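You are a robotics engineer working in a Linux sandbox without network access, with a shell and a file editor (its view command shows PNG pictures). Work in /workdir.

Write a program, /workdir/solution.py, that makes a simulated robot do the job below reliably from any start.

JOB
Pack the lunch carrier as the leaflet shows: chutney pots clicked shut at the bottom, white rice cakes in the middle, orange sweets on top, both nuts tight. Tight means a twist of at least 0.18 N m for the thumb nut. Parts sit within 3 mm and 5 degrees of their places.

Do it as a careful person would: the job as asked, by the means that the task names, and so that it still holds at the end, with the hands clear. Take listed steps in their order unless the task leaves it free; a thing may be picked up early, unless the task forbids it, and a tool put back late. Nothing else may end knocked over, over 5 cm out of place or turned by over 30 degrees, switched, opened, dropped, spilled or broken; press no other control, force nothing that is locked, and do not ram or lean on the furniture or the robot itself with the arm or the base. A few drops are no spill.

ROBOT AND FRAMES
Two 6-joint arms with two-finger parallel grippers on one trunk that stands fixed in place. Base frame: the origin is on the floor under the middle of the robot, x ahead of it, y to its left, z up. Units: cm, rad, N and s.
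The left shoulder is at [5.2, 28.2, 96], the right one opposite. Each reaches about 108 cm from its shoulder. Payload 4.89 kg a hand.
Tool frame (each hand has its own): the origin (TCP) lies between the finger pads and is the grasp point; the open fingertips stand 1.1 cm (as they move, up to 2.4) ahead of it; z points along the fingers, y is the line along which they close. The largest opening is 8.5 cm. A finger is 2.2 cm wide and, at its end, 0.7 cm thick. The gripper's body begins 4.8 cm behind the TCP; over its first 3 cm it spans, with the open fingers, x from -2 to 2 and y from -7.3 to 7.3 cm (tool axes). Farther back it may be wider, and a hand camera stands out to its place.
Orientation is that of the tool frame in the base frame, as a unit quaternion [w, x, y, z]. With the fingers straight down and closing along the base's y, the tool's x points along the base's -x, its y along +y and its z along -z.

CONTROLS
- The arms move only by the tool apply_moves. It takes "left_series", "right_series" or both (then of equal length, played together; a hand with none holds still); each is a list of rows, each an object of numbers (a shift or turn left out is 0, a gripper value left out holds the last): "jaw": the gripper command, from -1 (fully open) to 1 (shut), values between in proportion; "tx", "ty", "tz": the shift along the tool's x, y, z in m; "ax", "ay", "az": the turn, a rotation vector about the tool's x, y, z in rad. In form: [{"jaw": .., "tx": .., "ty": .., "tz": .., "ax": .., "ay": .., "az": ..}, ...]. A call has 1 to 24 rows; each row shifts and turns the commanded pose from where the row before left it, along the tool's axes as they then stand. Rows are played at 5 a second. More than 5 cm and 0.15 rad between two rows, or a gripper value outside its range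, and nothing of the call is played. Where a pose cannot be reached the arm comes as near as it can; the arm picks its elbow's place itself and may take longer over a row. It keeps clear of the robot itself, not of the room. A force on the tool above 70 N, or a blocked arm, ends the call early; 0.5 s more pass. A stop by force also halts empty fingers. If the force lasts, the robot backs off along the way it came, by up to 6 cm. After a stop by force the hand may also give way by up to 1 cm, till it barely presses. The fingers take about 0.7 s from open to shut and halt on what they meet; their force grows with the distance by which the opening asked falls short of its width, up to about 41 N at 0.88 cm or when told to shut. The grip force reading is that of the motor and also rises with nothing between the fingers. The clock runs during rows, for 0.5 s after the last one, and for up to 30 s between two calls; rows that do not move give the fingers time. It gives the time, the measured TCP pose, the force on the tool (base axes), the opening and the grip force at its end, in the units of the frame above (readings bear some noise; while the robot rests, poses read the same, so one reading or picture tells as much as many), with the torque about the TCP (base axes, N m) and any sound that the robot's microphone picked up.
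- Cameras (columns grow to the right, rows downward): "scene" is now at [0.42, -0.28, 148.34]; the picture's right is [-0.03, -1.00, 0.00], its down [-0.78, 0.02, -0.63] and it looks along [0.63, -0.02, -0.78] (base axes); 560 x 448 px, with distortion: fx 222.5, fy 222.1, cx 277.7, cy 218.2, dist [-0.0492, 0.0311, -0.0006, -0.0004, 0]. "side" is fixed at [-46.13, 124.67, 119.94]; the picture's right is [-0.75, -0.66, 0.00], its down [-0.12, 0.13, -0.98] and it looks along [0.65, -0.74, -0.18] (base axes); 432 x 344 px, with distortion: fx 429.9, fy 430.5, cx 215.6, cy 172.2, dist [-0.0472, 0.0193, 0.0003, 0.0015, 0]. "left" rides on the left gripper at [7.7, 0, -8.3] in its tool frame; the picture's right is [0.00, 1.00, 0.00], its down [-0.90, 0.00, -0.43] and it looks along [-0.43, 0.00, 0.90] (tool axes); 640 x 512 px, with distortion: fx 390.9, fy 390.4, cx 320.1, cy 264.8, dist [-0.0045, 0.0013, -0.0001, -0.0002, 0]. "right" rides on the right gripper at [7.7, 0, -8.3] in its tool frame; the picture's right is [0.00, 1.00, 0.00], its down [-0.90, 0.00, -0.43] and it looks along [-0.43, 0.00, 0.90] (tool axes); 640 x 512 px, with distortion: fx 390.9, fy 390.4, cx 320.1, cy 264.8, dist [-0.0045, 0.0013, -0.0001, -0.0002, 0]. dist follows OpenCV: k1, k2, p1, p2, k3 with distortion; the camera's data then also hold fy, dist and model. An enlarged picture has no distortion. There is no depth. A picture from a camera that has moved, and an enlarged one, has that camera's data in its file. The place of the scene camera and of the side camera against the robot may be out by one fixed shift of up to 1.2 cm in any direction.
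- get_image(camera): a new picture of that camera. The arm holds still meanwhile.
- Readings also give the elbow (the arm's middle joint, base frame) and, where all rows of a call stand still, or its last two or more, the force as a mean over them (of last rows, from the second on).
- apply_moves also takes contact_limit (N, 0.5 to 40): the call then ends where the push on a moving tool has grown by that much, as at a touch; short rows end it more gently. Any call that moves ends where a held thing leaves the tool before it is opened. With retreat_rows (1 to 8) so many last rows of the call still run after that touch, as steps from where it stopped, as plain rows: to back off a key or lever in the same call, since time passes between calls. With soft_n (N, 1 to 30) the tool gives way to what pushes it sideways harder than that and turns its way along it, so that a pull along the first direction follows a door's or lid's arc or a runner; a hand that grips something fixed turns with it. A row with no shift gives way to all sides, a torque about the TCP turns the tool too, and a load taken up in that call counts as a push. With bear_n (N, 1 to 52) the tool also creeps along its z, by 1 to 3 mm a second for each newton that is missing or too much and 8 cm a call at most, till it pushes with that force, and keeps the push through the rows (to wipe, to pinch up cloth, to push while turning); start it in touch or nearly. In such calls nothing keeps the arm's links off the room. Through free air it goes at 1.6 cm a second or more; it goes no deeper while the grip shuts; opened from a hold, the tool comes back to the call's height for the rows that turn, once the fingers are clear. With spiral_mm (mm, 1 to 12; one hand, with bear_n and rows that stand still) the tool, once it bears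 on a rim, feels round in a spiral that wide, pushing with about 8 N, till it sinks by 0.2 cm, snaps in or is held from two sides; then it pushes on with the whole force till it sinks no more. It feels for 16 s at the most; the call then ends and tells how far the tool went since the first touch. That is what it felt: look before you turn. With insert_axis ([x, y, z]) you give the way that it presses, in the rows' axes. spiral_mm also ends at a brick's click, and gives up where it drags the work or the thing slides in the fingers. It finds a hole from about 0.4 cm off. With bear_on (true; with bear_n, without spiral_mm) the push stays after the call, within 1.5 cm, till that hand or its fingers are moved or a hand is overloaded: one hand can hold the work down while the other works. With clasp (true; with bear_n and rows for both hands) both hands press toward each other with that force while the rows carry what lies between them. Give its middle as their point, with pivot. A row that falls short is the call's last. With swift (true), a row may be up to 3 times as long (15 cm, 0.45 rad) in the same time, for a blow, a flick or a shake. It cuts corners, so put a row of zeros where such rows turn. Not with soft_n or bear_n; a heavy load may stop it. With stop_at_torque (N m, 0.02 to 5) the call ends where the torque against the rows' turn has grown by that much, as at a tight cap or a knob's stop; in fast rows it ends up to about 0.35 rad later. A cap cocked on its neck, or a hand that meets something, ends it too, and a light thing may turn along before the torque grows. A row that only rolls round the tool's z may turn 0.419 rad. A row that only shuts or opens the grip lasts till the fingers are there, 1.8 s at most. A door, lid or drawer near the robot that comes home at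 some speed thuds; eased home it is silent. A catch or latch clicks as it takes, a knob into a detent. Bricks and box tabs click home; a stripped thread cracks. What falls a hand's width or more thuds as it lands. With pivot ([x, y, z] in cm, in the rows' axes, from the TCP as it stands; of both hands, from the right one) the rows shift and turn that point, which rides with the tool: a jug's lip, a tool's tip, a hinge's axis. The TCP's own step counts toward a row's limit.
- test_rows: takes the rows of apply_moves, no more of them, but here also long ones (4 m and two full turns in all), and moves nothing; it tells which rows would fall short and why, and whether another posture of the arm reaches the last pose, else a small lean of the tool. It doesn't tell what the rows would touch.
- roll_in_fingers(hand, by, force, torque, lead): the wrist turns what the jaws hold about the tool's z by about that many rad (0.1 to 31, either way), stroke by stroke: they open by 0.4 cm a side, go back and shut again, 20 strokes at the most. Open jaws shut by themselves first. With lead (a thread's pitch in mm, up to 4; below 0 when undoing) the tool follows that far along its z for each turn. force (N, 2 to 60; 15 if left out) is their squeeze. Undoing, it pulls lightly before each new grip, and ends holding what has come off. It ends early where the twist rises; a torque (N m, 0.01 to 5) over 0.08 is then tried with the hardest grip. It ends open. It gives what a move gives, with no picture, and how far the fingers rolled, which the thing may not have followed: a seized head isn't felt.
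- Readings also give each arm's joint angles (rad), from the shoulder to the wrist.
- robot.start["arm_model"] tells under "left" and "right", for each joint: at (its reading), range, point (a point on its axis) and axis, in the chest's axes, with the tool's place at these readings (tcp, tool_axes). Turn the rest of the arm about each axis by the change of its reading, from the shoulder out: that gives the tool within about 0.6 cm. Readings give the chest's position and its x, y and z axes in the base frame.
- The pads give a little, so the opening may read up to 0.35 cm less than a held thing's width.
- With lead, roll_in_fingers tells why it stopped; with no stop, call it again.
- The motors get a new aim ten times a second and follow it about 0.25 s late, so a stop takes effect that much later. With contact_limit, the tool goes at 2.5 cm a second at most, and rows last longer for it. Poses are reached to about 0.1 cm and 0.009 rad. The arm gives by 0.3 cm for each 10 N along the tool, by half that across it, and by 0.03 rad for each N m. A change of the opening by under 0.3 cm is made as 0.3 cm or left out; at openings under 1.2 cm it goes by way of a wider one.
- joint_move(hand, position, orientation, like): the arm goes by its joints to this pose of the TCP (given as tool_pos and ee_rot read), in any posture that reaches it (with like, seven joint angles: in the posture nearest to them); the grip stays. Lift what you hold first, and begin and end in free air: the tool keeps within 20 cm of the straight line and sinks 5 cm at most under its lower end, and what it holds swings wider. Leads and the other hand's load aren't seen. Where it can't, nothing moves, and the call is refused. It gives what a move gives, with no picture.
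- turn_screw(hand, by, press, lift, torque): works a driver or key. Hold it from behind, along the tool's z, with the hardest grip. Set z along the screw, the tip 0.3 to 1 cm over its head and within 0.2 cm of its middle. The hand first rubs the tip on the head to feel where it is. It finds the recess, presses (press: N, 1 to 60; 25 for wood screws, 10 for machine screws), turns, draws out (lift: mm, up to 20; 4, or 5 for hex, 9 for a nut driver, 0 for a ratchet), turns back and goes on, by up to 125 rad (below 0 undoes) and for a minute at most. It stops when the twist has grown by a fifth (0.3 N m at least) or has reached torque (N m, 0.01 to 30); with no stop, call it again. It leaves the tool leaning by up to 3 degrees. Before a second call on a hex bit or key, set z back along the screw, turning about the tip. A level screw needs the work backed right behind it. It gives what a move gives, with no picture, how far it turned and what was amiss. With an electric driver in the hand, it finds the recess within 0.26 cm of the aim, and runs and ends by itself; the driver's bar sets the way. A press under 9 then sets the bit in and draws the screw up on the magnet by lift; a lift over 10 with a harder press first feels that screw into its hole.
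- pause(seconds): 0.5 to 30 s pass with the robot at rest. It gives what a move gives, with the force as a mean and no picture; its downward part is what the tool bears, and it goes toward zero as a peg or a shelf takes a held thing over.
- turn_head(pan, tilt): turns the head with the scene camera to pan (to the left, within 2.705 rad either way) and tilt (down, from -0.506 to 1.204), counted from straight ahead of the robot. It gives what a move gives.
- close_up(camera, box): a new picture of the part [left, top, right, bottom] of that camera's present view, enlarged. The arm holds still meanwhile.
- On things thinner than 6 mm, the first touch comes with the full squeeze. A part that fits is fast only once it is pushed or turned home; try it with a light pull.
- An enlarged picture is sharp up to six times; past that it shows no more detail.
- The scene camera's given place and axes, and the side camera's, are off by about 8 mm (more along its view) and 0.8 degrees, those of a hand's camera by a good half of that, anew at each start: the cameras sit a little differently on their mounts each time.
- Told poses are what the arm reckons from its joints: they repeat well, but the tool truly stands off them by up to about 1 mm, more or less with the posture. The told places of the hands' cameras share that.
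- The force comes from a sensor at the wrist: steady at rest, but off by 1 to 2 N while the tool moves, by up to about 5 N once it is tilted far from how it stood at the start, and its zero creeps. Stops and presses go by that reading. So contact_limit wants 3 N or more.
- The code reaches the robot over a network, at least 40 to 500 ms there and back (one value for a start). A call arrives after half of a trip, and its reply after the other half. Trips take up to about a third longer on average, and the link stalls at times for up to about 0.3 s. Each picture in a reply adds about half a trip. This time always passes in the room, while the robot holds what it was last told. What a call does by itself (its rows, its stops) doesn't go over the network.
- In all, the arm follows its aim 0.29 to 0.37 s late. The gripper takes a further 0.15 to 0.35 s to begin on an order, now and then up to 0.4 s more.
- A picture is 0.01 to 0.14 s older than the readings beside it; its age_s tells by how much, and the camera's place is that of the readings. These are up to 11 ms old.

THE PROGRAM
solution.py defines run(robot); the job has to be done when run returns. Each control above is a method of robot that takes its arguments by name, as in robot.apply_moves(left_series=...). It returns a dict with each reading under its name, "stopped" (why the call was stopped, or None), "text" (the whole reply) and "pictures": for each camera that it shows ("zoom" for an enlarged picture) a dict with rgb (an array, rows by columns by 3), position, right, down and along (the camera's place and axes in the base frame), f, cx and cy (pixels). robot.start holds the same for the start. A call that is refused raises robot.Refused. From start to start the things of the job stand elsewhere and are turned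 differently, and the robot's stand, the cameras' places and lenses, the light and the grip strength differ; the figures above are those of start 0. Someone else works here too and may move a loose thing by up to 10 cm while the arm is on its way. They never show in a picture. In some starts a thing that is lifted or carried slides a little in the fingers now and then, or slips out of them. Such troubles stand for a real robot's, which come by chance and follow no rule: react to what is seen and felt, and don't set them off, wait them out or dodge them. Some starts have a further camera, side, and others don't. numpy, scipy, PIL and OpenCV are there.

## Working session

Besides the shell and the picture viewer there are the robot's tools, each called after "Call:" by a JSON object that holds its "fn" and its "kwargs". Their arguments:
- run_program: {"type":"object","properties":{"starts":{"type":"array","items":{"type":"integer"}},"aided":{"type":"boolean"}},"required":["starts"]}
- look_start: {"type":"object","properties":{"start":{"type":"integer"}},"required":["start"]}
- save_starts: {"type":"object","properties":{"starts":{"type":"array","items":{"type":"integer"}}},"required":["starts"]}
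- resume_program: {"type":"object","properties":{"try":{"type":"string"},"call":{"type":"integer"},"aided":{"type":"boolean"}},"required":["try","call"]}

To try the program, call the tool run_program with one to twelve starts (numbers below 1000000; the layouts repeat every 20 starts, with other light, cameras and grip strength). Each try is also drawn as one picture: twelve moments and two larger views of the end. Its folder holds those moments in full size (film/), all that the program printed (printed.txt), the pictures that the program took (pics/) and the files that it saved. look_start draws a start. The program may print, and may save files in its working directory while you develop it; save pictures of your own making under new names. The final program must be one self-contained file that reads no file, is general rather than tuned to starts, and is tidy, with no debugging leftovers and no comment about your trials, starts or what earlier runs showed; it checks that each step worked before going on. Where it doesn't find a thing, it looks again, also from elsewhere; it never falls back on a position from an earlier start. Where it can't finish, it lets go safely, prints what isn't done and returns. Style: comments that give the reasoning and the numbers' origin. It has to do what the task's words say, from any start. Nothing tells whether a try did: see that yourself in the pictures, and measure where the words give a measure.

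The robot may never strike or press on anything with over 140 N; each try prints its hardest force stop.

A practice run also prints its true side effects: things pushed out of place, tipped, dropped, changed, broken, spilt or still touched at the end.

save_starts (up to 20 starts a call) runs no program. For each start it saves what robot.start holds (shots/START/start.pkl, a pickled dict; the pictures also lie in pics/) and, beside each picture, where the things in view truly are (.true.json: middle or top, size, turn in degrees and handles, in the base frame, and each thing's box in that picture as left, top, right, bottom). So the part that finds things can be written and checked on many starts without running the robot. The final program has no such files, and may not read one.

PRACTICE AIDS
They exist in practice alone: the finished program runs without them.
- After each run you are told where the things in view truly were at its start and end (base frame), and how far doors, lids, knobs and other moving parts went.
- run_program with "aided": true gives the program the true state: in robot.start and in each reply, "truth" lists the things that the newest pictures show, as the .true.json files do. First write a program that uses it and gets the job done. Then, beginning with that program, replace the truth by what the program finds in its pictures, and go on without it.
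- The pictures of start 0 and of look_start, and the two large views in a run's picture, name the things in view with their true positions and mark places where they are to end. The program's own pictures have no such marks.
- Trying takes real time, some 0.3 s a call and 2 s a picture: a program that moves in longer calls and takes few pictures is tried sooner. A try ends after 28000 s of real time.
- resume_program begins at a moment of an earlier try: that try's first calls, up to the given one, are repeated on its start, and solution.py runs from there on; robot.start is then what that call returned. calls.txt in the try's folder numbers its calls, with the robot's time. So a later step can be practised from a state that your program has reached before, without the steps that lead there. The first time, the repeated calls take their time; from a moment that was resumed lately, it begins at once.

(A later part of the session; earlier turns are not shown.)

```bash
cd /workdir; cat src/c_vision.py src/c_vsearch.py
```

```text
# ---------------------------------------------------------------- pictures

def ramp(value, zero, one):
    return np.clip((value - zero) / (one - zero), 0, 1)


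class Camera:
    def __init__(self):
        self.mount = np.eye(4)      # how it truly sits, against what is told
        self.table_tint = None      # log(R/G) and log(B/G) of the table top, as it sees them


class View:
    """A picture with its geometry. For a hand's camera, fingers holds the gripper's spheres."""

    def __init__(self, picture, camera, fingers=(), scale=1.0):
        self.camera, self.fingers = camera, fingers
        self.told = pose(picture["position"], Rotation.from_matrix(
            np.column_stack([picture["right"], picture["down"], picture["along"]])).as_rotvec())
        self.focal = scale * np.array([picture["f"], picture.get("fy", picture["f"])])
        self.centre = scale * np.array([picture["cx"], picture["cy"]]) - 0.5    # told from the pixel's corner
        self.bend = picture.get("dist", (0, 0))[:2]
        self.rgb = cv2.resize(picture["rgb"], None, fx=scale, fy=scale, interpolation=cv2.INTER_AREA)
        # Edges are sought in brightness and two colour differences; these weigh more, as shadows lack them.
        mix = np.float32([[1 / 3, -1.5, -0.75], [1 / 3, 0, 1.5], [1 / 3, 1.5, -0.75]])
        self.detail = 120 * np.log(cv2.GaussianBlur(self.rgb.astype(np.float32), (0, 0), 0.7) + 30) @ mix
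        self.mask_fingers()

    def mask_fingers(self):
        self.free = np.zeros(self.rgb.shape[:2], np.uint8)
        self.free[4:-4, 4:-4] = 1
        for *middle, radius in self.fingers:
            seen = carry(inv(self.T), middle)
            if radius < 1 and seen[2] > 3:
                size = self.focal[0] * (radius + 0.1) * np.linalg.norm(seen) / seen[2] ** 2
                cv2.circle(self.free, np.int32(self.project(middle)).tolist(), int(size), 0, -1)

    @property
    def T(self):
        return self.told @ self.camera.mount

    def project(self, points):
        seen = carry(inv(self.T), points)
        flat = np.clip(seen[..., :2] / np.maximum(seen[..., 2:], 0.01), -9, 9)
        r2 = np.minimum((flat ** 2).sum(-1, keepdims=True), 3)
        return flat * (1 + self.bend[0] * r2 + self.bend[1] * r2 ** 2) * self.focal + self.centre

    @staticmethod
    def sample(image, pixels, how=cv2.INTER_LINEAR):
        return cv2.remap(image, pixels.astype(np.float32), None, how)

    def index(self, pixels):
        """Rows and columns; what lies outside the picture is moved to its border, which is not free."""
        return tuple(np.clip(pixels[..., 1 - k] + 0.5, 0, self.free.shape[k] - 1).astype(int) for k in (0, 1))

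    def shows(self, pixels):
        return self.free[self.index(pixels)] > 0

    def tint(self):
        logs = np.log(cv2.GaussianBlur(self.rgb.astype(np.float32), (0, 0), 1.2) + 3)
        return logs[..., ::2] - logs[..., 1:2]

    def likeness(self, colour):
        """How well each pixel has this colour, 0 to 1. Tints count from the blue table's, which
        takes out the camera's colour cast; a neutral grey is then about 0.2 redder."""
        red, blue = np.moveaxis(self.tint() - self.camera.table_tint, -1, 0)
        light = cv2.blur(self.rgb.mean(2, dtype=np.float32), (3, 3))
        bare = (np.hypot(red, blue) < 0.12) & (self.free > 0)
        light /= np.median(light[bare] if bare.sum() > 500 else light)
        grey = ramp(red, 0.06, 0.16) * ramp(red, 0.6, 0.45) * ramp(blue, -0.7, -0.5)
        return {"grey": lambda: grey,
                "white": lambda: grey * ramp(light, 1.0, 1.4),
                "black": lambda: grey * ramp(light, 1.5, 1.1),
                "red": lambda: ramp(red, 0.5, 0.8) * ramp(blue, -0.7, -0.5),
                "orange": lambda: ramp(red, 0.3, 0.5) * ramp(blue, -0.45, -0.65),
                "chutney": lambda: ramp(red, 0.2, 0.1) * ramp(blue, -0.35, -0.65),
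                "not blue": lambda: ramp(blue, -0.1, -0.25)}[colour]()


def mosaic(views, grid, layer):
    """Mean of layer(view) over the views that show each point of the grid, and where any does."""
    total, count = 0, 0
    for view in views:
        pixels = view.project(grid)
        shown = view.shows(pixels)
        total, count = total + view.sample(layer(view), pixels) * shown, count + shown
    return (total / np.maximum(count, 1)).astype(np.float32), count > 0


def find_table(views, z):
    """The table top, as the rectangle round the largest blue area in front of the robot."""
    grid = plan_grid((85, 0), 65, z, 0.5)
    blue, shown = mosaic(views, grid, lambda view: view.tint() @ np.float32((-1, 1)))
    room, top = np.percentile(blue[shown], (30, 96))
    mask = cv2.morphologyEx(np.uint8(shown & (blue > (room + top) / 2)), cv2.MORPH_OPEN, np.ones((2, 2)))
    count, labels, stats, _ = cv2.connectedComponentsWithStats(cv2.dilate(mask, np.ones((7, 7))))
    if count < 2 or top - room < 0.2:
        raise Trouble("no table in sight")
    points = grid[(labels == 1 + stats[1:, cv2.CC_STAT_AREA].argmax()) & (mask > 0)]
    middle, size, degrees = cv2.minAreaRect(np.float32(points[:, :2]))
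    slab = block(0, half=np.divide(size, 2), bottom=-z)
    return Part(Kind("table", [slab]), level((*middle, z), np.radians(degrees)))


def learn_table_tint(views, table):
    """More than a third of the top lies bare, and that is the bluest of what is on it."""
    grid = plan_grid(table.T[:2, 3], table.kind.radius, table.T[2, 3], 0.5)
    on_top = table.distance(grid) < 0.01
    tints = np.vstack([view.sample(view.tint(), view.project(grid))[on_top & view.shows(view.project(grid))]
                       for view in views])
    blue = tints[:, 1] - tints[:, 0]
    return np.median(tints[blue > np.percentile(blue, 60)], axis=0)


def propose(kind, views, table, count):
    """Rough poses at which the kind's colour fills its outline and ends there, best first."""
    cell = 0.4 if kind.radius > 3 else 0.25
    grid = plan_grid(table.T[:2, 3], table.kind.radius + 2, table.T[2, 3] + kind.patch_z, cell)
    off_table = table.beside(grid) > 0
    likeness, _ = mosaic(views, grid, lambda view: view.likeness(kind.colour))
    inside, around = likeness * ~off_table, np.maximum(likeness, off_table)     # the floor speaks against a thing
    stencil = plan_grid((0, 0), kind.radius + 1, 0, cell)
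    yaws = np.arange(0, max(kind.period, 1e-3), 0.7 / kind.radius)
    best, best_yaw = np.zeros(likeness.shape), np.zeros(likeness.shape)
    for yaw in yaws:
        outside = depth_outside(kind.patch, carry(level((0, 0, 0), -yaw), stencil)[..., :2])
        inner, outer = (outside < 0) & (outside > -1.5), (outside > 0) & (outside < 1)
        score = cv2.filter2D(inside, -1, inner / inner.sum()) - cv2.filter2D(around, -1, outer / outer.sum())
        best_yaw[score > best] = yaw
        best = np.maximum(best, score)
    best[off_table] = 0
    found = []
    while len(found) < count and best.max() > 0.15:
        at = np.unravel_index(best.argmax(), best.shape)
        found.append((best[at], level((*grid[at][:2], table.T[2, 3]), best_yaw[at])))
        best[np.linalg.norm(grid - grid[at], axis=2) < min(kind.radius, 4)] = 0
    return found


SIGHT = np.arange(0.5, 24, 0.5)     # steps along a line of sight


def edges_towards(part, eye):
    """The edge points that the part turns towards an eye, and the piece of edge that each stands
    for; all in the part's frame."""
    lines = list(part.look.lines if eye[2] > part.kind.height / 2 else part.look.under)
    axes = np.linalg.svd([eye])[2]
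    for body in part.look.bodies:
        seen = (body - eye) @ axes.T
        flat = seen[:, 1:] / seen[:, :1]
        order = cv2.convexHull(np.float32(1000 * flat), returnPoints=False).ravel()
        order = np.r_[order, order[0]]
        way = np.r_[0, np.cumsum(np.linalg.norm(np.diff(flat[order], axis=0), axis=1))]
        even = np.linspace(0, way[-1], 33 if part.kind.period else 81)
        lines.append(np.column_stack([np.interp(even, way, axis) for axis in body[order].T]))
    points = np.vstack([line[1:-1] for line in lines])
    pieces = np.vstack([line[2:] - line[:-2] for line in lines]) / 2
    if part.kind.period != np.pi:   # only the steel parts' blocks are exact enough to hide their own edges
        return points, pieces
    rays = points[:, None] + unit(eye - points)[:, None] * SIGHT[:24, None]
    shown = (depth_outside(part.kind.blocks, rays) > np.minimum(0.15 * SIGHT[:24] - 0.15, 0.15)).all(1)
    return points[shown], pieces[shown]


def unhidden(placed, view, others):
    """Which of these points none of the others hides from the view."""
    shown = view.shows(view.project(placed))
    rays = placed[:, None] + unit(view.T[:3, 3] - placed)[:, None] * SIGHT[:, None]
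    for other in others:
        near = shown & (np.linalg.norm(rays - other.middle, axis=2).min(1) < other.kind.radius + other.kind.height / 2)
        if near.any():
            shown[near] = other.distance(rays[near]).min(1) > 0.15
    return shown


def outline(part, view, others):
    """The part's edge points that the view shows, in the part's frame, with their pixels and
    the edges' normals in the picture."""
    points, pieces = edges_towards(part, carry(inv(part.T), view.T[:3, 3]))
    shown = unhidden(carry(part.T, points), view, [other for other in others if other is not part])
    points, pieces = points[shown], pieces[shown]
    pixels = view.project(carry(part.T, points))
    return points, pixels, unit(view.project(carry(part.T, points + 0.01 * pieces)) - pixels)[:, ::-1] * (1, -1)


STEP = 0.25     # pixels between the samples across an edge


def edge_strength(view, pixels, normals, reach):
    """Change of colour per pixel across each edge point, at offsets within reach; the change
    along the edge is taken off, so that grain and crossing edges count for little."""
    offsets = np.arange(-int(reach / STEP) - 2, int(reach / STEP) + 3) * STEP
    across = pixels[:, None] + offsets[:, None] * normals[:, None]
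    left, middle, right = (view.sample(view.detail, across + side * normals[:, None, ::-1] * (1, -1), cv2.INTER_CUBIC)
                           for side in (-1, 0, 1))
    colour = (left + middle + right) / 3
    strength = np.linalg.norm(colour[:, 4:] - colour[:, :-4], axis=2)
    return offsets[2:-2], strength, np.linalg.norm(right - left, axis=2)[:, 2:-2] / 2


def nearest_edges(view, pixels, normals, reach):
    """Offset of the best edge within reach of each point, and whether there is one."""
    offsets, strength, along = edge_strength(view, pixels, normals, reach)
    inner = strength[:, 1:-1]
    peak = (inner >= strength[:, :-2]) & (inner > strength[:, 2:]) & (inner > 2.5 + 2 * along[:, 1:-1])
    at = (peak * np.sqrt(inner) / (1 + (offsets[1:-1] / reach) ** 2)).argmax(1) + 1
    before, here, after = (strength[np.arange(len(at)), at + k] for k in (-1, 0, 1))
    return offsets[at] + STEP * (after - before) / np.maximum(4 * here - 2 * before - 2 * after, 1e-3), peak.any(1)


def sensitivity(part, view, points, normals):
    """Pixels that each point moves along its normal for a shift and turn of the part, and of
    the camera, each in its own frame."""
    between = inv(view.T) @ part.T
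    seen = carry(between, points)
    slope = np.column_stack([normals, -(normals * seen[:, :2]).sum(1) / seen[:, 2]]) * view.focal[0] / seen[:, 2:]
    own = slope @ between[:3, :3]
    return np.hstack([own, np.cross(points, own)]), -np.hstack([slope, np.cross(seen, slope)])


def adjust(parts, views, freedom, reaches, others=(), cameras=()):
    """Robust least squares that draws the parts' edges onto those in the pictures. freedom is
    the spread expected of a part's shift and turn; the cameras named get their mounts fitted too."""
    spread = np.r_[np.tile(freedom, len(parts)), np.tile((0.5, 0.5, 0.5, 0.02, 0.02, 0.02), len(cameras))]
    total = np.zeros(len(spread))
    for reach in reaches:
        rows, misses = [np.zeros((0, len(spread)))], [np.zeros(0)]
        for (i, part), view in itertools.product(enumerate(parts), views):
            points, pixels, normals = outline(part, view, others)
            if len(points):
                offsets, found = nearest_edges(view, pixels, normals, reach)
                row = np.zeros((found.sum(), len(spread) // 6, 6))
                row[:, i], of_camera = sensitivity(part, view, points[found], normals[found])
                if view.camera in cameras:
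                    row[:, len(parts) + cameras.index(view.camera)] = of_camera
                rows.append(row.reshape(-1, len(spread)) * spread)
                misses.append(offsets[found])
        rows, misses, change = np.vstack(rows), np.concatenate(misses), np.zeros(len(spread))
        for _ in range(6):
            weighted = rows.T / (1 + (3 * (rows @ change - misses) / reach) ** 2)
            change = np.linalg.solve(weighted @ rows + np.eye(len(spread)), weighted @ misses - total)
        total += change
        twists = (change * spread).reshape(-1, 2, 3)
        for part, twist in zip(parts, twists):
            part.T = part.T @ pose(*twist)
        for camera, twist in zip(cameras, twists[len(parts):]):
            camera.mount = camera.mount @ pose(*twist)


def agreement(part, views, others=()):
    """The share of the part's visible edges that the pictures bear out."""
    hits = []
    for view in views:
        points, pixels, normals = outline(part, view, others)
        if len(points):
            hits.extend(nearest_edges(view, pixels, normals, 1.5)[1])
    return np.sum(hits) / max(len(hits), 20)


def colour_share(part, view):
    """How much of the middle of the part has its kind's colour."""
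    grid = carry(part.T, plan_grid((0, 0), 0.5 * part.kind.radius, part.kind.patch_z, 0.2))
    return view.sample(view.likeness(part.kind.colour), view.project(grid)).mean()


TRIALS = np.vstack([np.zeros(6), np.random.default_rng(0).uniform(-2, 2, (3000, 6))])


def locate(part, views, freedom, others=()):
    """Fits the part's pose within about twice freedom of the present one; gives the agreement.
    Least squares alone may settle on a neighbouring edge, so trial poses are scored first."""
    freedom, expected = np.array(freedom, float), part.T
    for scale in (1, 0.35):
        trials = TRIALS * freedom * scale
        score = -0.1 * ((TRIALS * scale * (freedom > 0)) ** 2).sum(1)
        for view in views:
            points, pixels, normals = outline(part, view, others)
            if len(points):
                moved = np.clip(sensitivity(part, view, points, normals)[0] @ trials.T, -60, 60)
                offsets, strength, along = edge_strength(view, pixels, normals, np.abs(moved).max() + 1)
                merit = np.maximum(strength - along - 1, 0)
                slack = 2 * int(moved.std() / 6 / STEP) + 1
                merit = cv2.blur(cv2.dilate(merit / (merit + 4), np.ones((1, slack))), (slack, 1))
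                score += np.take_along_axis(merit, np.rint((moved - offsets[0]) / STEP).astype(int), 1).sum(0)
        part.T = part.T @ pose(*trials[score.argmax()].reshape(2, 3))
    fits = []
    for part.T in (expected, part.T):
        adjust([part], views, freedom, (3, 2, 1.5), others)
        fits.append((agreement(part, views, others), part.T))
    agreed, part.T = max(fits, key=first)
    return agreed


# ---------------------------------------------------------------- finding a fallen part

def lowest_point(kind, ups):
    """How far up a part's lowest point is from its origin, for upward directions in its frame."""
    look = kind.fallen
    return (ups @ np.vstack(look.lines + look.under + look.bodies)[::3].T).min(-1)


def unexplained_edges(view, known):
    """For eight directions, each pixel's distance from the nearest edge of that direction that
    belongs to none of the known parts."""
    across, down = (cv2.Sobel(view.detail, cv2.CV_32F, *order) for order in ((1, 0), (0, 1)))
    edges = cv2.Canny(np.int16(across), np.int16(down), 14, 28, L2gradient=True)
    for part in known:
        _, pixels, normals = outline(part, view, known)
        stretch = np.clip(np.linalg.norm(pixels - np.roll(pixels, 1, 0), axis=1, keepdims=True), 1, 12) / 2
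        for pixel, along in zip(pixels, stretch * normals[:, ::-1] * (1, -1)):
            cv2.line(edges, *np.int32(np.rint([pixel - along, pixel + along])).tolist(), 0, 2)
    direction = np.angle(((across + 1j * down) ** 2).sum(2)) / 2 + np.pi / 2
    return np.array([cv2.distanceTransform(
        np.uint8((edges == 0) | (np.abs(wrap(direction - k * np.pi / 8, np.pi)) > 0.33)), cv2.DIST_L2, 3) for k in range(8)])


class Search:
    """Looks for a part that may lie any way up, on the table or on the known parts. Poses are drawn
    at random, and the best are varied by less and less."""

    def __init__(self, kind, views, known, table):
        self.kind, self.views, self.known, self.table = kind, views, known, table
        self.random = np.random.default_rng(0)
        self.edges = [unexplained_edges(view, known) for view in views]
        self.colours = [view.likeness(kind.colour) for view in views]
        self.middle = np.array([0, 0, kind.height / 2])
        # The outline from each of many sides, as 64 points that each stand for an equal length.
        k = np.arange(300) + 0.5
        self.sides = np.column_stack([np.sqrt(k * (300 - k)) * np.cos(2.4 * k), np.sqrt(k * (300 - k)) * np.sin(2.4 * k), k - 150]) / 150
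        outlines = []
        for side in self.sides:
            points, pieces = edges_towards(Part(kind, None, kind.fallen), self.middle + 32 * side)
            way = np.cumsum(np.linalg.norm(np.cross(pieces, side), axis=1))
            chosen = np.searchsorted(way, way[-1] * (0.618 * np.arange(64) % 1))
            outlines.append((points[chosen] - self.middle, unit(pieces[chosen]), way[-1] / (2 * np.pi * kind.radius)))
        self.points, self.tangents, self.lengths = map(np.array, zip(*outlines))
        self.bulk = self.random.choice(kind.bulk, 12) - self.middle

    def score(self, turns, middles, slack, count, hiding=False):
        """The length of outline that lies within slack of an edge, less a charge for all of it,
        plus the share of the bulk that has the right colour."""
        total, back = 0, turns.transpose(0, 2, 1)
        for view, edges, colour in zip(self.views, self.edges, self.colours):
            to_eye = view.T[:3, 3] - middles
            side = (np.einsum("mij,mj->mi", back, to_eye) @ self.sides.T).argmax(1)
            points = self.points[side, :count] @ back + middles[:, None]
            pixels = view.project(points)
            ahead = view.project(points + 0.1 * self.tangents[side, :count] @ back) - pixels
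            direction = np.rint(np.arctan2(ahead[..., 1], ahead[..., 0]) * 8 / np.pi).astype(int) % 8
            at = view.index(pixels)
            off = edges[(direction, *at)] * np.linalg.norm(to_eye, axis=1, keepdims=True) / view.focal[0]
            shown = unhidden(points.reshape(-1, 3), view, self.known).reshape(off.shape) if hiding else view.free[at]
            total += self.lengths[side] * (shown * (1 / (1 + (off / slack) ** 4) - 0.35)).mean(1)
            total += 0.3 * (colour * view.free)[view.index(view.project(0.8 * self.bulk @ back + middles[:, None]))].mean(1)
        return total / len(self.views)

    def supported(self, turns, middles):
        """The middles, moved to a height between lying on the table and lying on what is near."""
        top = np.zeros(len(middles))
        for other in self.known:
            for piece in other.kind.blocks if other.kind is not LEAFLET else ():
                near = depth_outside([piece], carry(inv(other.T), middles)[:, :2]) < self.kind.radius
                top[near] = np.maximum(top[near], other.T[2, 3] + piece[6] - self.table.T[2, 3])
        ground = self.table.T[2, 3] + turns[:, 2] @ self.middle - lowest_point(self.kind, turns[:, 2])
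        return np.column_stack([middles[:, :2], np.clip(middles[:, 2], ground, ground + top)]), ground, top

    def draw(self, near, spread, count):
        """Random poses, half of them upright, on the side or upside down, and half on the table."""
        tilts = np.where(self.random.random(count) < 0.5, self.random.integers(0, 3, count) / 2, self.random.random(count)) * np.pi
        sides = self.random.uniform(0, 2 * np.pi, count) * (self.random.random(count) < 0.5)
        turns = Rotation.from_euler("ZXZ", np.column_stack([self.random.uniform(0, 2 * np.pi, count), tilts, sides])).as_matrix()
        middles = near + self.random.normal(0, spread, (count, 3)) * self.random.choice((0.5, 1, 2), (count, 1))
        middles, ground, top = self.supported(turns, middles)
        middles[:, 2] = ground + top * np.maximum(self.random.uniform(-0.3, 1, count), 0) ** 1.5
        on_table = self.table.beside(middles) < 0
        return turns[on_table], middles[on_table]

    def best(self, turns, middles, scores, count):
        """The best poses, but only one of any that are much alike."""
        order = np.argsort(-scores)[:40 * count]
        cells = np.rint(np.hstack([middles[order] / 1.2, 2 * turns[order, :, 2]]))
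        order = order[np.sort(np.unique(cells, axis=0, return_index=True)[1])[:count]]
        return turns[order], middles[order], scores[order]

    def find(self, near, spread):
        slack, batches = 0.3 + 0.05 * self.kind.radius, []
        for _ in range(int(3 + 2 * spread)):
            turns, middles = self.draw(near, spread, 8000)
            batches.append(self.best(turns, middles, self.score(turns, middles, slack, 24), 300))
        turns, middles, _ = self.best(*map(np.concatenate, zip(*batches)), 600)
        for slack, count in zip(np.geomspace(slack, 0.14, 7), (400, 250, 150, 100, 60, 30, 12)):
            copies = 12000 // len(turns)
            turns, middles = np.repeat(turns, copies, 0), np.repeat(middles, copies, 0)
            change = self.random.normal(0, slack, (len(turns), 6)) * self.random.uniform(0.2, 1.5, (len(turns), 1))
            change[1::4, 5] *= 8        # the eyelets count for little, so their direction is found late
            change[::copies] = 0
            turns = turns @ Rotation.from_rotvec(1.5 * change[:, 3:] / self.kind.radius).as_matrix()
            middles = self.supported(turns, middles + change[:, :3])[0]
            turns, middles, _ = self.best(turns, middles, self.score(turns, middles, slack, 64), count)
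        found = []
        for turn, middle in zip(turns, middles):
            part = Part(self.kind, pose(middle, Rotation.from_matrix(turn).as_rotvec()) @ pose(-self.middle), self.kind.fallen)
            adjust([part], self.views, (0.2, 0.2, 0.2, 0.05, 0.05, 0.05 * (self.kind.period > 0)), (3, 2, 1.5), self.known)
            found.append((self.score(part.T[None, :3, :3], part.middle[None], 0.14, 64, hiding=True)[0], part))
        self.found = found
        return max(found, key=first)
```

```bash
cd /workdir; cat src/d_arm.py src/e_plan.py
```

```text
# ---------------------------------------------------------------- one arm

OPEN = 8.5
# Link lengths, from the arm model: TCP to wrist, wrist link, the wrist's sideways offset
# from the plane of the arm, upper arm and forearm.
TO_WRIST, WRIST_LINK, WRIST_OFFSET, UPPER_ARM, FOREARM = 24.2, 10.0, 13.4, 42.5, 39.2


class Arm:
    """Turns goals in the base frame into rows. Rows count from the commanded pose, not from
    the measured one, so that is kept track of here, as aim."""

    def __init__(self, robot, side):
        self.robot, self.side, self.reply = robot, side, robot.start
        self.base = np.add(robot.start["arm_model"][side]["point"][0], robot.start["chest position"])
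        self.aim = self.pose
        self.camera = Camera()
        self.held, self.held_at = None, None    # the part in the fingers and its pose in the tool frame
        self.grip, self.taken_from = None, None     # how and where it was picked up
        self.heard = ""

    def read(self, name):
        return self.reply[f"{self.side}_{name}"]

    @property
    def pose(self):
        w, x, y, z = self.read("ee_rot")
        return pose(self.read("tool_pos"), Rotation.from_quat([x, y, z, w]).as_rotvec())

    @property
    def width(self):
        return self.read("grip_width")

    @property
    def holding(self):
        """Empty fingers read up to 0.2 N, unless they are shut on each other."""
        return self.read("gripper_force") > 0.5 and abs(self.width - self.grip.width) < 0.25

    def bearing(self, T):
        """The direction, seen from above, in which the arm points for these tool poses."""
        x, y, _ = np.moveaxis(T[..., :3, 3] - TO_WRIST * T[..., :3, 2] - self.base, -1, 0)
        return np.arctan2(y, x) + np.sign(self.base[1]) * np.arcsin(np.minimum(WRIST_OFFSET / np.hypot(x, y), 1))

    def posture(self, T, tool_spheres):
        """For many tool poses: the reach that is left (negative if none), the last joint's angle,
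        and the spheres of the hand, the wrist and the forearm's outer half."""
        bearing = self.bearing(T)
        ahead = np.column_stack([np.cos(bearing), np.sin(bearing), 0 * bearing])
        left = np.cross((0, 0, 1), ahead)
        link = np.cross(T[:, :3, 2], left)
        link /= np.linalg.norm(link, axis=1, keepdims=True)
        wrist = T[:, :3, 3] - TO_WRIST * T[:, :3, 2]
        knee = wrist - WRIST_LINK * link
        end = knee + np.sign(self.base[1]) * WRIST_OFFSET * left
        out, up = ((end - self.base) * ahead).sum(1), end[:, 2] - self.base[2]
        stretch = np.hypot(out, up)
        slope = np.arctan2(up, out) - np.arccos(np.clip(
            (stretch ** 2 + FOREARM ** 2 - UPPER_ARM ** 2) / (2 * stretch * FOREARM), -1, 1))
        forearm = np.cos(slope)[:, None] * ahead + np.outer(np.sin(slope), (0, 0, 1))
        roll = np.arctan2((link * T[:, :3, 1]).sum(1), -(link * T[:, :3, 0]).sum(1))
        links = [np.linspace(a, b, 4, axis=1) for a, b in
                 ((wrist + 2 * link, knee), (knee + 0.15 * (knee - end), end), (end, end - 20 * forearm))]
        middles = np.concatenate([tool_spheres[:, :3] @ T[:, :3, :3].transpose(0, 2, 1) + T[:, None, :3, 3], *links], 1)
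        # The last joint stops at 3.05 rad.
        spare = np.where((stretch > 30) & (np.abs(roll) < 2.9), UPPER_ARM + FOREARM - stretch, -1)
        return spare, roll, middles, np.r_[tool_spheres[:, 3], np.full(12, 4.6)]

    def line(self, A, B, step=4.0):
        """Poses from A to B, no further apart than a row may be. The hand turns the way round
        that keeps the last joint off its end stop."""
        ends = []
        for T in (A, B):
            yaw = self.bearing(T) + wrap(heading(T @ FINGERS_DOWN) - self.bearing(T))
            ends.append(np.r_[T[:3, 3], yaw, turn_of(level((0, 0, 0), -yaw) @ T @ FINGERS_DOWN)])
        change = ends[1] - ends[0]
        count = int(max(np.linalg.norm(change[:3]) / step, np.linalg.norm(change[3:]) / 0.135)) + 1
        return [level(q[:3], q[3]) @ pose(turn=q[4:]) @ FINGERS_DOWN for q in np.linspace(*ends, count + 1)[1:]]

    def take_reply(self, reply):
        self.reply = reply
        self.heard += str(reply.get("heard", ""))
        if self.held:
            self.held.T = self.pose @ self.held_at
        return reply["stopped"] or ("out of reach" if "out of reach" in reply["text"] else None)

    def play(self, rows, **options):
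        return self.take_reply(self.robot.apply_moves(**{f"{self.side}_series": rows}, **options))

    def move(self, *goals, step=4.0, feel=None):
        """Straight lines through the goals. With feel it ends at a push of that many newtons,
        and tells whether it did; any other stop is trouble."""
        path = [self.aim]
        for goal in goals:
            path += self.line(path[-1], goal, step)
        path.append(path[-1])   # a still row lets the arm catch up before a picture or reading
        rows = [dict(zip(("tx", "ty", "tz", "ax", "ay", "az"), map(float, np.r_[T[:3, 3] / 100, turn_of(T)])))
                for T in (inv(A) @ B for A, B in zip(path, path[1:]))]
        for chunk in (rows[k:k + 24] for k in range(0, len(rows), 24)):
            stopped = self.play(chunk, **({"contact_limit": feel} if feel and len(chunk) > 1 else {}))
            if not stopped:
                continue
            reached = np.argmin([np.abs(T - self.pose).sum() for T in path])
            if "as much as was asked" in stopped:
                # The aim stays on the line, as far along as the tool got.
                way = unit(path[-1][:3, 3] - path[0][:3, 3])
                self.aim = pose(way * ((self.pose - path[reached])[:3, 3] @ way)) @ path[reached]
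                return True
            self.aim = self.pose
            if "left the tool" not in stopped or not self.held:
                raise Trouble(stopped)
            if not self.holding:
                raise Trouble(f"the {self.held.kind.name} has slipped out")
            # Food is held so lightly that it is sometimes told lost while the fingers still have it.
            return self.move(*path[reached + 1:-1], step=step, feel=feel)
        self.aim = path[-1]
        return False

    def settle(self, goal, point=(0, 0, 0)):
        """Brings a point of the tool frame to where goal has it, making up for the millimetre
        by which the arm stops short of its aim."""
        self.move(goal, step=1.0)
        for _ in range(2):
            short = carry(goal, point) - carry(self.pose, point)
            if np.linalg.norm(short[:2]) > 0.035:
                self.move(pose(np.clip(0.8 * short, -0.3, 0.3)) @ self.aim)

    def sink(self, depth, feel, step=0.5):
        return self.move(raised(self.aim, -depth), step=step, feel=feel)

    def jaws(self, width):
        """The fingers halt where a light thing gives way before them; then the order is repeated."""
        for _ in range(4):
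            if not self.play([{"jaw": float(1 - 2 * width / OPEN)}]):
                return
            self.aim = self.pose

    def look(self, scale=1.0):
        fingers = hand_spheres(self.width)
        fingers[:, :3] = carry(self.pose, fingers[:, :3])
        return View(self.robot.get_image(camera=self.side)["pictures"][self.side], self.camera, fingers, scale)


# ---------------------------------------------------------------- grasps and clear paths

class Grip:
    """Openings of the jaws: wide on the way down, asked to hold, the part's width, and loose to
    let go inside the carrier. tip is the fingertips' height above the part's underside."""

    def __init__(self, wide, asked, width, loose, tip, y=0.0, yaws=(0.0, np.pi)):
        self.wide, self.asked, self.width, self.loose = wide, asked, width, loose
        self.tip, self.y, self.yaws = tip, y, yaws

    def tool(self, yaw, lean):
        """The tool's pose in the part's frame. A leaning finger (2.2 wide) dips one corner, so
        it is raised by that much and grips nearer to that corner."""
        aside = np.clip(2 * lean, -0.6, 0.6)
        height = self.tip + (1.1 - abs(aside)) * np.sin(abs(lean))
        return hand_pose((0, self.y, height), yaw, lean) @ pose((-aside, 0, -fingertip(self.width)))


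class Pinch(Grip):
    """A grip for a fallen part: across the y of any of the places, which are poses in the
    part's frame, with the hand coming from any side."""

    def __init__(self, wide, asked, width, places):
        super().__init__(wide, asked, width, wide, 0)
        self.places = np.array(places)

    def tools(self):
        turns = [pose(turn=(0, lean, 0)) @ pose((aside, 0, 0.4 - fingertip(self.width)))
                 for lean in ROUND for aside in (-0.6, 0, 0.6)]
        return (self.places[:, None] @ np.array(turns)).reshape(-1, 4, 4)


def all_round(*heights, y=0.0):
    return [level((0, 0, z), yaw) @ pose((0, y, 0)) for z in heights for yaw in ROUND]


def either_way(*points, yaw=0.0):
    return [level(point, yaw + turn) for point in points for turn in (0, np.pi)]


ROUND = np.radians(np.arange(0, 360, 10))
GRIPS = {
    TIN: Grip(2.5, 0.0, 0.43, 1.6, 2.1, y=6.05),        # by the wall, half way between the eyelets
    LID: Grip(3.5, 0.0, 1.55, 3.0, 1.25, yaws=ROUND),   # by the knob
    HANDLE: Grip(3.0, 0.0, 1.3, 2.6, 3.3),              # by the bar
    POT: Grip(5.4, 3.7, 4.0, 4.7, 1.0, yaws=[0]),
    CAP: Grip(5.8, 4.3, 4.6, 5.3, 0.3, yaws=[0]),
    NUT: Grip(4.0, 2.0, 2.6, 3.4, 0.9, yaws=[0]),
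    # Food dents from 7 N on: these openings press it with about 2 N.
    CAKE: Grip(6.0, 4.3, 4.35, 5.4, 0.55, yaws=[0]),
    SWEET: Grip(5.2, 4.03, 4.15, 4.8, 0.7, yaws=[0]),
}
PINCHES = {
    TIN: [Pinch(2.2, 0.0, 0.43, [T @ turn for T in all_round(2.7, y=6.05) for turn in either_way((0, 0, 0))]),
          Pinch(3.4, 0.0, 2.0, either_way(*[(x, 0, 3.6) for x in RODS]))],                  # by an eyelet
    LID: [Pinch(3.0, 0.0, 1.55, all_round(1.7, 2.0)), Pinch(3.4, 0.0, 2.0, either_way(*[(x, 0, 0.6) for x in RODS]))],
    HANDLE: [Pinch(OPEN, 0.0, 7.45, either_way(*[(0, y, 3.0) for y in (-0.4, 0, 0.4)], yaw=np.pi / 2)),    # end to end
             Pinch(2.6, 0.0, 1.3, [pose((0, 0, 4.45), (roll, 0, 0)) for roll in ROUND])],
    POT: [Pinch(4.8, 3.7, 4.0, all_round(0.9, 1.8))],
    CAP: [Pinch(5.4, 4.3, 4.6, all_round(0.45, 0.75))],
    NUT: [Pinch(3.6, 2.0, 2.6, all_round(1.0, 1.4))],
    CAKE: [Pinch(5.5, 4.3, 4.35, all_round(1.0, 1.4))],
    SWEET: [Pinch(5.0, 4.03, 4.15, all_round(1.2))],
}


def alike(kind, T):
    """The poses in which a part of this kind looks the same as at T."""
    return [T @ level((0, 0, 0), yaw) for yaw in (np.arange(0, 6, kind.period) if kind.period else ROUND)]


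def withdrawn(tools, distance):
    """Tool poses moved as nearly upwards as can be without moving along the line of closing."""
    moved, closing = np.array(tools), tools[..., :3, 1]
    moved[..., :3, 3] += distance * unit((0, 0, 1) - closing * closing[..., 2:])
    return moved


def gaps(middles, radii, obstacles, within=3.0):
    """For each obstacle and each set of spheres, the room between them, counted up to within."""
    room = np.full((len(obstacles), *middles.shape[:2]), within)
    for gap, obstacle in zip(room, obstacles):
        off = np.abs(middles - obstacle.T[:3, 3]) - radii[:, None] - within
        near = (np.maximum(off[..., 0], off[..., 1]) < obstacle.kind.radius) & (off[..., 2] < obstacle.kind.height)
        gap[near] = obstacle.distance(middles[near]) - np.broadcast_to(radii, near.shape)[near]
    return np.minimum(room.min(2), within)


def awkwardness(arm, poses, width, obstacles, margin=0.1):
    """A cost for each tool pose that grows as things come close; infinite if it cannot be taken."""
    spare, roll, middles, radii = arm.posture(poses, hand_spheres(width))
    cost, within = np.full(len(poses), np.inf), spare > 1
    room = gaps(middles[within], radii, obstacles)
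    cost[within] = np.where(room > margin, 0.5 / np.maximum(room, margin) - 0.5 / 3, np.inf).sum(0)
    return cost + 0.03 * roll ** 2 + 0.2 * np.maximum(5 - spare, 0)


def plan_transfer(arms, part, goals, obstacles, leans):
    """The least awkward way to take the part to one of the goals: (cost, arm, the part's pose,
    the tool's pose in the part's frame, goal). Nothing on the table overhangs, so a hand that
    has room at a grasp also has room straight above it."""
    grip, starts = GRIPS[part.kind], alike(part.kind, part.T)
    others = [other for other in obstacles if other is not part]
    best = (np.inf, None, None, None, None)
    for lean, arm in itertools.product(sorted(leans, key=abs), arms):
        price = 4 * abs(lean)
        if price > best[0] or not goals:
            break
        grasps = np.array([grip.tool(yaw, lean) for yaw in grip.yaws])
        costs = []
        for places, width, rise in ((starts, grip.wide, 6), (goals, grip.loose, 17 if part.kind is TIN else 8)):
            poses = (np.array(places)[:, None] @ grasps).reshape(-1, 4, 4)
            cost = awkwardness(arm, poses, width, others)
            cost[arm.posture(raised(poses, rise), np.zeros((0, 4)))[0] < 1] = np.inf
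            costs.append(cost.reshape(len(places), len(grasps)))
        total = price + costs[0].min(0) + costs[1].min(0)
        k = total.argmin()
        if total[k] < best[0]:
            best = (total[k], arm, starts[costs[0][:, k].argmin()], grasps[k], goals[costs[1][:, k].argmin()])
    return best


def plan_rescue(arms, part, spots, obstacles):
    """The way to lift a fallen part and set it on one of the spots as nearly upright as the hand
    can: (cost, arm, grip, the tool's pose in the part's frame, goal). The hand leans by up to
    65 degrees each way, so a part that is upside down is let go on its edge, to fall upright."""
    starts, steepest = [], np.radians(65)
    for arm, grip in itertools.product(arms, PINCHES[part.kind]):
        grasps = grip.tools()
        tools = part.T @ grasps
        usable = (-tools[:, 2, 2] > np.cos(steepest)) & (np.abs(tools[:, 2, 1]) < 0.6)
        grasps, tools = grasps[usable], tools[usable]
        cost = sum(awkwardness(arm, withdrawn(tools, up), grip.wide, obstacles, 0.03) for up in (0, 1.5, 5)) / 6
        slant = np.arccos(np.clip(-grasps[:, 2, 2], -1, 1))     # of the hand, were the part upright
        cost += 2 * (1 + tools[:, 2, 2]) + slant ** 2 + 20 * np.maximum(slant - steepest, 0)
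        starts += [(cost[k], arm, grip, grasps[k], slant[k]) for k in np.argsort(cost)[:12] if np.isfinite(cost[k])]
    best = (np.inf, None, None, None, None)
    for (cost, arm, grip, grasp, slant), lean in itertools.product(starts, np.radians((65, 55, 40, 20, 0))):
        left_over = max(slant - lean, 0)
        cost += 20 * (left_over - max(slant - steepest, 0))
        if cost < best[0] and spots:
            tipped = pose(turn=left_over * unit(np.cross(grasp[:3, 2], (0, 0, -1))))
            tipped = raised(tipped, -lowest_point(part.kind, tipped[2, :3]))
            goals = np.array([level(spot[:3, 3], yaw) @ tipped for spot in spots for yaw in ROUND[::2]])
            others = [other for other in obstacles if other is not part]
            total = cost + awkwardness(arm, goals @ grasp, grip.wide, others) / 2
            total += awkwardness(arm, raised(goals @ grasp, 6), grip.wide, others) / 2
            bulk = part.kind.bulk @ goals[:, :3, :3].transpose(0, 2, 1) + goals[:, None, :3, 3] + (0, 0, 0.8)
            total[gaps(bulk, np.zeros(bulk.shape[1]), others).min(0) < 0.5] = np.inf
            if total.min() < best[0]:
                best = (total.min(), arm, grip, grasp, goals[total.argmin()])
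    return best


def plan_path(arm, goal, width, obstacles, hub):
    """Waypoints for the shortest way up, across and down that keeps clear; where there is none,
    the hand goes by way of the hub, a place in free air where it can turn."""
    spheres = hand_spheres(width)
    if arm.held:
        spheres = np.vstack([spheres, np.insert(carry(arm.held_at, arm.held.kind.bulk), 3, 0.55, axis=1)])
    obstacles = [other for other in obstacles if other is not arm.held]

    def clear(poses, margin):
        spare, _, middles, radii = arm.posture(np.array(poses), spheres)
        return (spare > min(margin, 0.4)) & (gaps(middles, radii, obstacles, abs(margin)).min(0) >= margin)

    # Where a stop has left the hand nearer to something than planned, it may leave as near.
    for margin, by_hub in itertools.product((1.5, 0.25, -0.5), (False, True)):
        ends = [[raised(T, up) for up in (0, 2, 4, 6, 9, 12, 16, 20, 25)] for T in (arm.aim, goal)]
        ends = [list(itertools.compress(poses, clear(poses, margin))) for poses in ends]
        for up, over in sorted(itertools.product(*ends), key=lambda pair: pair[0][2, 3] + pair[1][2, 3]):
            way = [up, *(pose(hub - T[:3, 3]) @ T for T in (up, over) if by_hub), over]
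            if clear([T for A, B in zip(way, way[1:]) for T in arm.line(A, B, 1.5)], margin).all():
                return way + [goal]
    raise Trouble(f"no clear way for the {arm.side} arm")
```

```bash
cd /workdir; cat src/f_job.py
```

```text
# ---------------------------------------------------------------- the workplace

FLAT = np.array([0.3, 0.3, 0, 0, 0, 0.05])      # how far a standing thing may be from where it is thought
SEEN = 0.5                                      # agreement above which a thing counts as seen

# The leaflet's steps: what goes on, onto the part of which step (0 is the frame), and where on it.
STEPS = dict(enumerate([
    (TIN, 0, (0, 0, 0.6)), (POT, 1, (0, WELL_Y, FLOOR)), (POT, 1, (0, -WELL_Y, FLOOR)),
    (CAP, 2, (0, 0, 1.9)), (CAP, 3, (0, 0, 1.9)),
    (TIN, 0, (0, 0, 4.7)), (CAKE, 6, (0, WELL_Y, FLOOR)), (CAKE, 6, (0, -WELL_Y, FLOOR)),
    (TIN, 0, (0, 0, 8.8)), (SWEET, 9, (0, WELL_Y, FLOOR)), (SWEET, 9, (0, -WELL_Y, FLOOR)),
    (LID, 0, (0, 0, 12.8)), (HANDLE, 0, (0, 0, 13.6)), (NUT, 0, (ROD_X, 0, 14.6)), (NUT, 0, (-ROD_X, 0, 14.6))], 1))


def flat(kind):
    return FLAT * ((6, 1, 1, 1, 1, 0.4) if kind is LEAFLET else (1, 1, 1, 1, 1, kind.period > 0))


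def viewpoint(target, yaw, lean, distance):
    """The tool pose at which the hand's camera has the target in its middle."""
    return hand_pose(target, yaw, lean) @ pose(-np.array([7.7, 0, -8.3]) - distance * np.array([-0.43, 0, 0.9]))


class Bench:
    """What stands where, and the two arms that move among it."""

    def __init__(self, robot):
        self.robot = robot
        self.arms = [Arm(robot, "left"), Arm(robot, "right")]
        self.table, self.walls = None, []
        self.parts = []     # all that has been found
        self.placed = {}    # those that make up the carrier so far, by their step
        self.last_seen = None
        self.busy = None    # the arm that is over the table; the other one is parked

    def all(self, kind):
        return [part for part in self.parts if part.kind is kind]

    @property
    def loose(self):
        return [part for part in self.parts if part.kind in GRIPS and part not in self.placed.values()]

    @property
    def tier(self):
        """The step of the uppermost part that is threaded on both rods, or that of the frame."""
        return max(step for step, part in self.placed.items() if part.kind.period)

    @property
    def next_step(self):
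        return min(set(STEPS) - set(self.placed), default=None)

    @property
    def obstacles(self):
        return [self.table, *self.walls, *self.parts]

    def air(self, height):
        """The space just over the table, as a thing to keep out of."""
        return Part(Kind("air", [block(height, half=self.table.kind.blocks[0][2:4])]), self.table.T)

    def set_table(self, table):
        """The table stands in a corner. Behind its far left edge is a wall, from which a light switch
        stands out; behind its far right edge is a counter with a kettle on it."""
        self.table, self.walls = table, []
        half = np.array(table.kind.blocks[0][2:4])
        for outward in np.diag(-np.sign(inv(table.T)[:2, 3])):
            steps = [(-2.5, 200)] if table.T[1, :2] @ outward > 0 else [(0.5, 19), (5, 200)]
            slabs = [block(top, half=100 - 80 * np.abs(outward), at=outward * (half + 20 + gap)) for gap, top in steps]
            self.walls.append(Part(Kind("wall", slabs), table.T))

    # ---- moving about

    def go(self, arm, goal, height=3.5):
        """Takes the hand to goal, crossing no lower than height, above the low things on the table."""
        if self.busy not in (None, arm):
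            self.park(self.busy)
        self.busy = arm
        hub = self.table.T[:3, 3] + (-22, 0.2 * arm.base[1], 32)
        way = plan_path(arm, goal, arm.width, self.obstacles + [self.air(height)], hub)
        arm.move(*way, step=3.0 if arm.held else 4.5)

    def rest(self, arm):
        return hand_pose(self.table.T[:3, 3] + (-38, 1.05 * arm.base[1], 36), 0)

    def park(self, arm):
        self.go(arm, self.rest(arm))
        self.busy = None

    def view(self, arm, target, distance, yaw, lean, height=3.5):
        """A picture of target from the clear pose nearest to this yaw and lean, or None."""
        choices = np.array(list(itertools.product(np.radians(np.arange(-180, 180, 15)), np.radians((-25, -12, 0, 12, 25)))))
        poses = np.array([viewpoint(target, *choice, distance) for choice in choices])
        cost = awkwardness(arm, poses, OPEN, self.obstacles + [self.air(height)], margin=2.0)
        cost += wrap(choices[:, 0] - yaw) ** 2 + 10 * (choices[:, 1] - lean) ** 2
        if np.isinf(cost.min()):
            return None
        self.go(arm, poses[cost.argmin()], height)
        if arm.width < OPEN - 0.3:
            arm.jaws(OPEN)
        return arm.look()

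    # ---- finding things

    def overview(self, arm, yaw):
        """Pictures of the table's middle and of its quarters on this arm's side, from above
        everything that stands on it."""
        half = np.array(self.table.kind.blocks[0][2:4])
        targets = [carry(self.table.T, (*(half * share), 0)) for share in
                   ((0, 0), (0.5, 0.5), (0.5, -0.5), (-0.5, -0.5), (-0.5, 0.5))]
        views = [self.view(arm, target, 47, yaw, -0.3, LEAFLET.height - 2) for target in sorted(targets, key=lambda p: -p[0])
                 if (target - self.table.T[:3, 3])[1] * np.sign(arm.base[1]) > -10]
        return [view for view in views if view]

    def calibrate(self, arm):
        """Finds how the hand's camera truly sits, and the table's height, from the tins seen from
        all round. Threading the rods needs about a millimetre; the told mount is out by up to ten."""
        views = self.overview(arm, 0.0)
        arm.camera.table_tint = learn_table_tint(views, self.table)
        tins = [Part(TIN, T) for _, T in propose(TIN, views, self.table, TIN.count)]
        freedom = (1, 1, 2, 0, 0, 0.2)
        adjust(tins, views, freedom, (12, 9, 6, 4, 3, 2), cameras=[arm.camera])
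        tins = [tin for tin in tins if agreement(tin, views) > SEEN]
        if not tins:
            raise Trouble("no tin in sight")
        nearest = min(tins, key=lambda tin: tin.T[0, 3])
        ahead = arm.bearing(nearest.T)
        for yaw, lean in ((-2.1, 0), (-1.0, 0.2), (0, -0.44), (1.0, 0), (2.1, 0)):
            views.append(self.view(arm, carry(nearest.T, (0, 0, 4)), 29, ahead + yaw, lean, ROD_TOP + 1))
        views = [view for view in views if view]
        for reaches in ((12, 9, 6, 4), (3, 2, 1.5, 1.5)):
            adjust(tins, views, freedom, reaches, cameras=[arm.camera])
            for view in views:
                view.mask_fingers()
        if agreement(nearest, views) < 0.65:
            raise Trouble(f"the pictures of the {arm.side} camera do not agree")
        return views, np.mean([tin.T[2, 3] for tin in tins])

    def prepare(self):
        # The usual 75 cm of a table serve until its height has been measured.
        self.set_table(find_table([View(self.robot.start["pictures"]["scene"], Camera())], 75.0))
        for arm in self.arms:
            arm.move(raised(arm.aim, max(0, self.rest(arm)[2, 3] - 4 - arm.aim[2, 3])), self.rest(arm))
        (left, left_z), (right, right_z) = (self.calibrate(arm) for arm in self.arms)
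        self.set_table(find_table(left + right, (left_z + right_z) / 2))
        self.take_stock(left + right)
        self.last_seen = self.table.T[:3, 3]

    def stand(self, kind, T):
        """The pose T, at the height of what lies under it: the tray's floor or the table."""
        on_tray = kind in GRIPS and any(tray.beside(T[:3, 3]) < 0 for tray in self.all(TRAY))
        return level((*T[:2, 3], self.table.T[2, 3] + FLOOR * on_tray), heading(T))

    def take_stock(self, views):
        """Finds the carrier and then all loose things afresh."""
        if self.placed:
            self.find_carrier(views)
        self.parts = list(self.placed.values())
        for kind in KINDS:
            wanted = kind.count - len(self.all(kind))
            rated = []
            for score, T in propose(kind, views, self.table, kind.count + 3) if wanted else ():
                part = Part(kind, self.stand(kind, T))
                rated.append((locate(part, views, flat(kind), self.parts), score, part))
            for agreed, score, part in sorted(rated, key=lambda r: -r[0] - r[1]):
                if agreed > SEEN and agreed + score > 1 and len(self.all(kind)) < kind.count:
                    self.parts.append(part)
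        if not self.placed:
            if not self.all(FRAME):
                raise Trouble("the frame is not in sight")
            # The far rod is counted first, so that its nut goes on while the near one is not in the way.
            frame = self.placed[0] = self.all(FRAME)[0]
            frame.T = level(frame.T[:3, 3], wrap(heading(frame.T), np.pi))

    def find_carrier(self, views):
        """Finds it by its uppermost disc, which may be one that has just slid down the rods."""
        discs = [part for _, part in sorted(self.placed.items()) if part.kind in (FRAME, TIN, LID)][-1:]
        discs += [Part(kind, self.placed[0].T @ level(offset))
                  for step, (kind, _, offset) in STEPS.items() if step == self.next_step and kind in (TIN, LID)]
        rated = [(SEEN, None)]
        for disc in discs:
            shelf = Part(self.table.kind, raised(self.table.T, disc.T[2, 3] - self.table.T[2, 3]))
            for _, T in [(0, disc.T)] + propose(disc.kind, views, shelf, 5):
                # A moved carrier is taken to have turned by less than a quarter turn.
                found = Part(disc.kind, level(T[:3, 3], heading(disc.T) + wrap(heading(T) - heading(disc.T), np.pi)))
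                rated.append((locate(found, views, FLAT), found.T @ inv(disc.T)))
        shift = max(rated, key=first)[1]
        if shift is None:
            raise Trouble("the carrier is not in sight")
        self.shift_carrier(shift)

    def shift_carrier(self, shift):
        for part in self.placed.values():
            part.T = shift @ part.T

    def see(self, part, view, freedom):
        """Whether a close picture shows the part near its supposed pose; if so, that is brought up
        to date. A black nut in the hand's shadow shows only half of its edges."""
        supposed = part.T
        if locate(part, [view], freedom, self.parts) > (0.35 if part.kind is NUT else 0.6):
            if part.kind not in (POT, CAP, SWEET) or tilt(part.T) > 0.5 or colour_share(part, view) > 0.3:
                return True
        part.T = supposed
        return False

    def follow_carrier(self, view, freedom):
        """Brings the pose of the whole carrier up to date by a close picture of its top part."""
        top = self.placed[self.tier]
        supposed = top.T
        seen = self.see(top, view, freedom)
        shift, top.T = top.T @ inv(supposed), supposed
        self.shift_carrier(shift)
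        return seen

    def close_views(self, part):
        """Pictures of a part from above and from around it, by the arm that is nearer."""
        arm = min(self.arms, key=lambda arm: np.linalg.norm(arm.base - part.middle))
        views = [self.view(arm, part.middle, 19 + 1.5 * part.kind.radius, arm.bearing(part.T) + yaw, lean)
                 for yaw, lean in ((-2.0, 0.2), (-0.6, 0.44), (0.4, -0.44), (1.7, 0.3))]
        return [view for view in views if view]

    def examine(self, part):
        """Finds out how a part really lies that may have fallen; tells whether it is there at all."""
        kind, views = part.kind, self.close_views(part)
        self.parts.remove(part)
        if not views:
            return False
        score, part = Search(kind, views, self.parts, self.table).find(part.middle, 0.7 + 0.25 * kind.radius)
        if agreement(part, views, self.parts) < 0.45:
            return False
        if tilt(part.T) * kind.radius < 0.25:
            upright = level(part.middle - (0, 0, kind.height / 2), heading(part.T))
            standing = self.stand(kind, upright)
            part = Part(kind, standing if upright[2, 3] - standing[2, 3] < 0.25 else upright)
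        self.parts.append(part)
        return True
```

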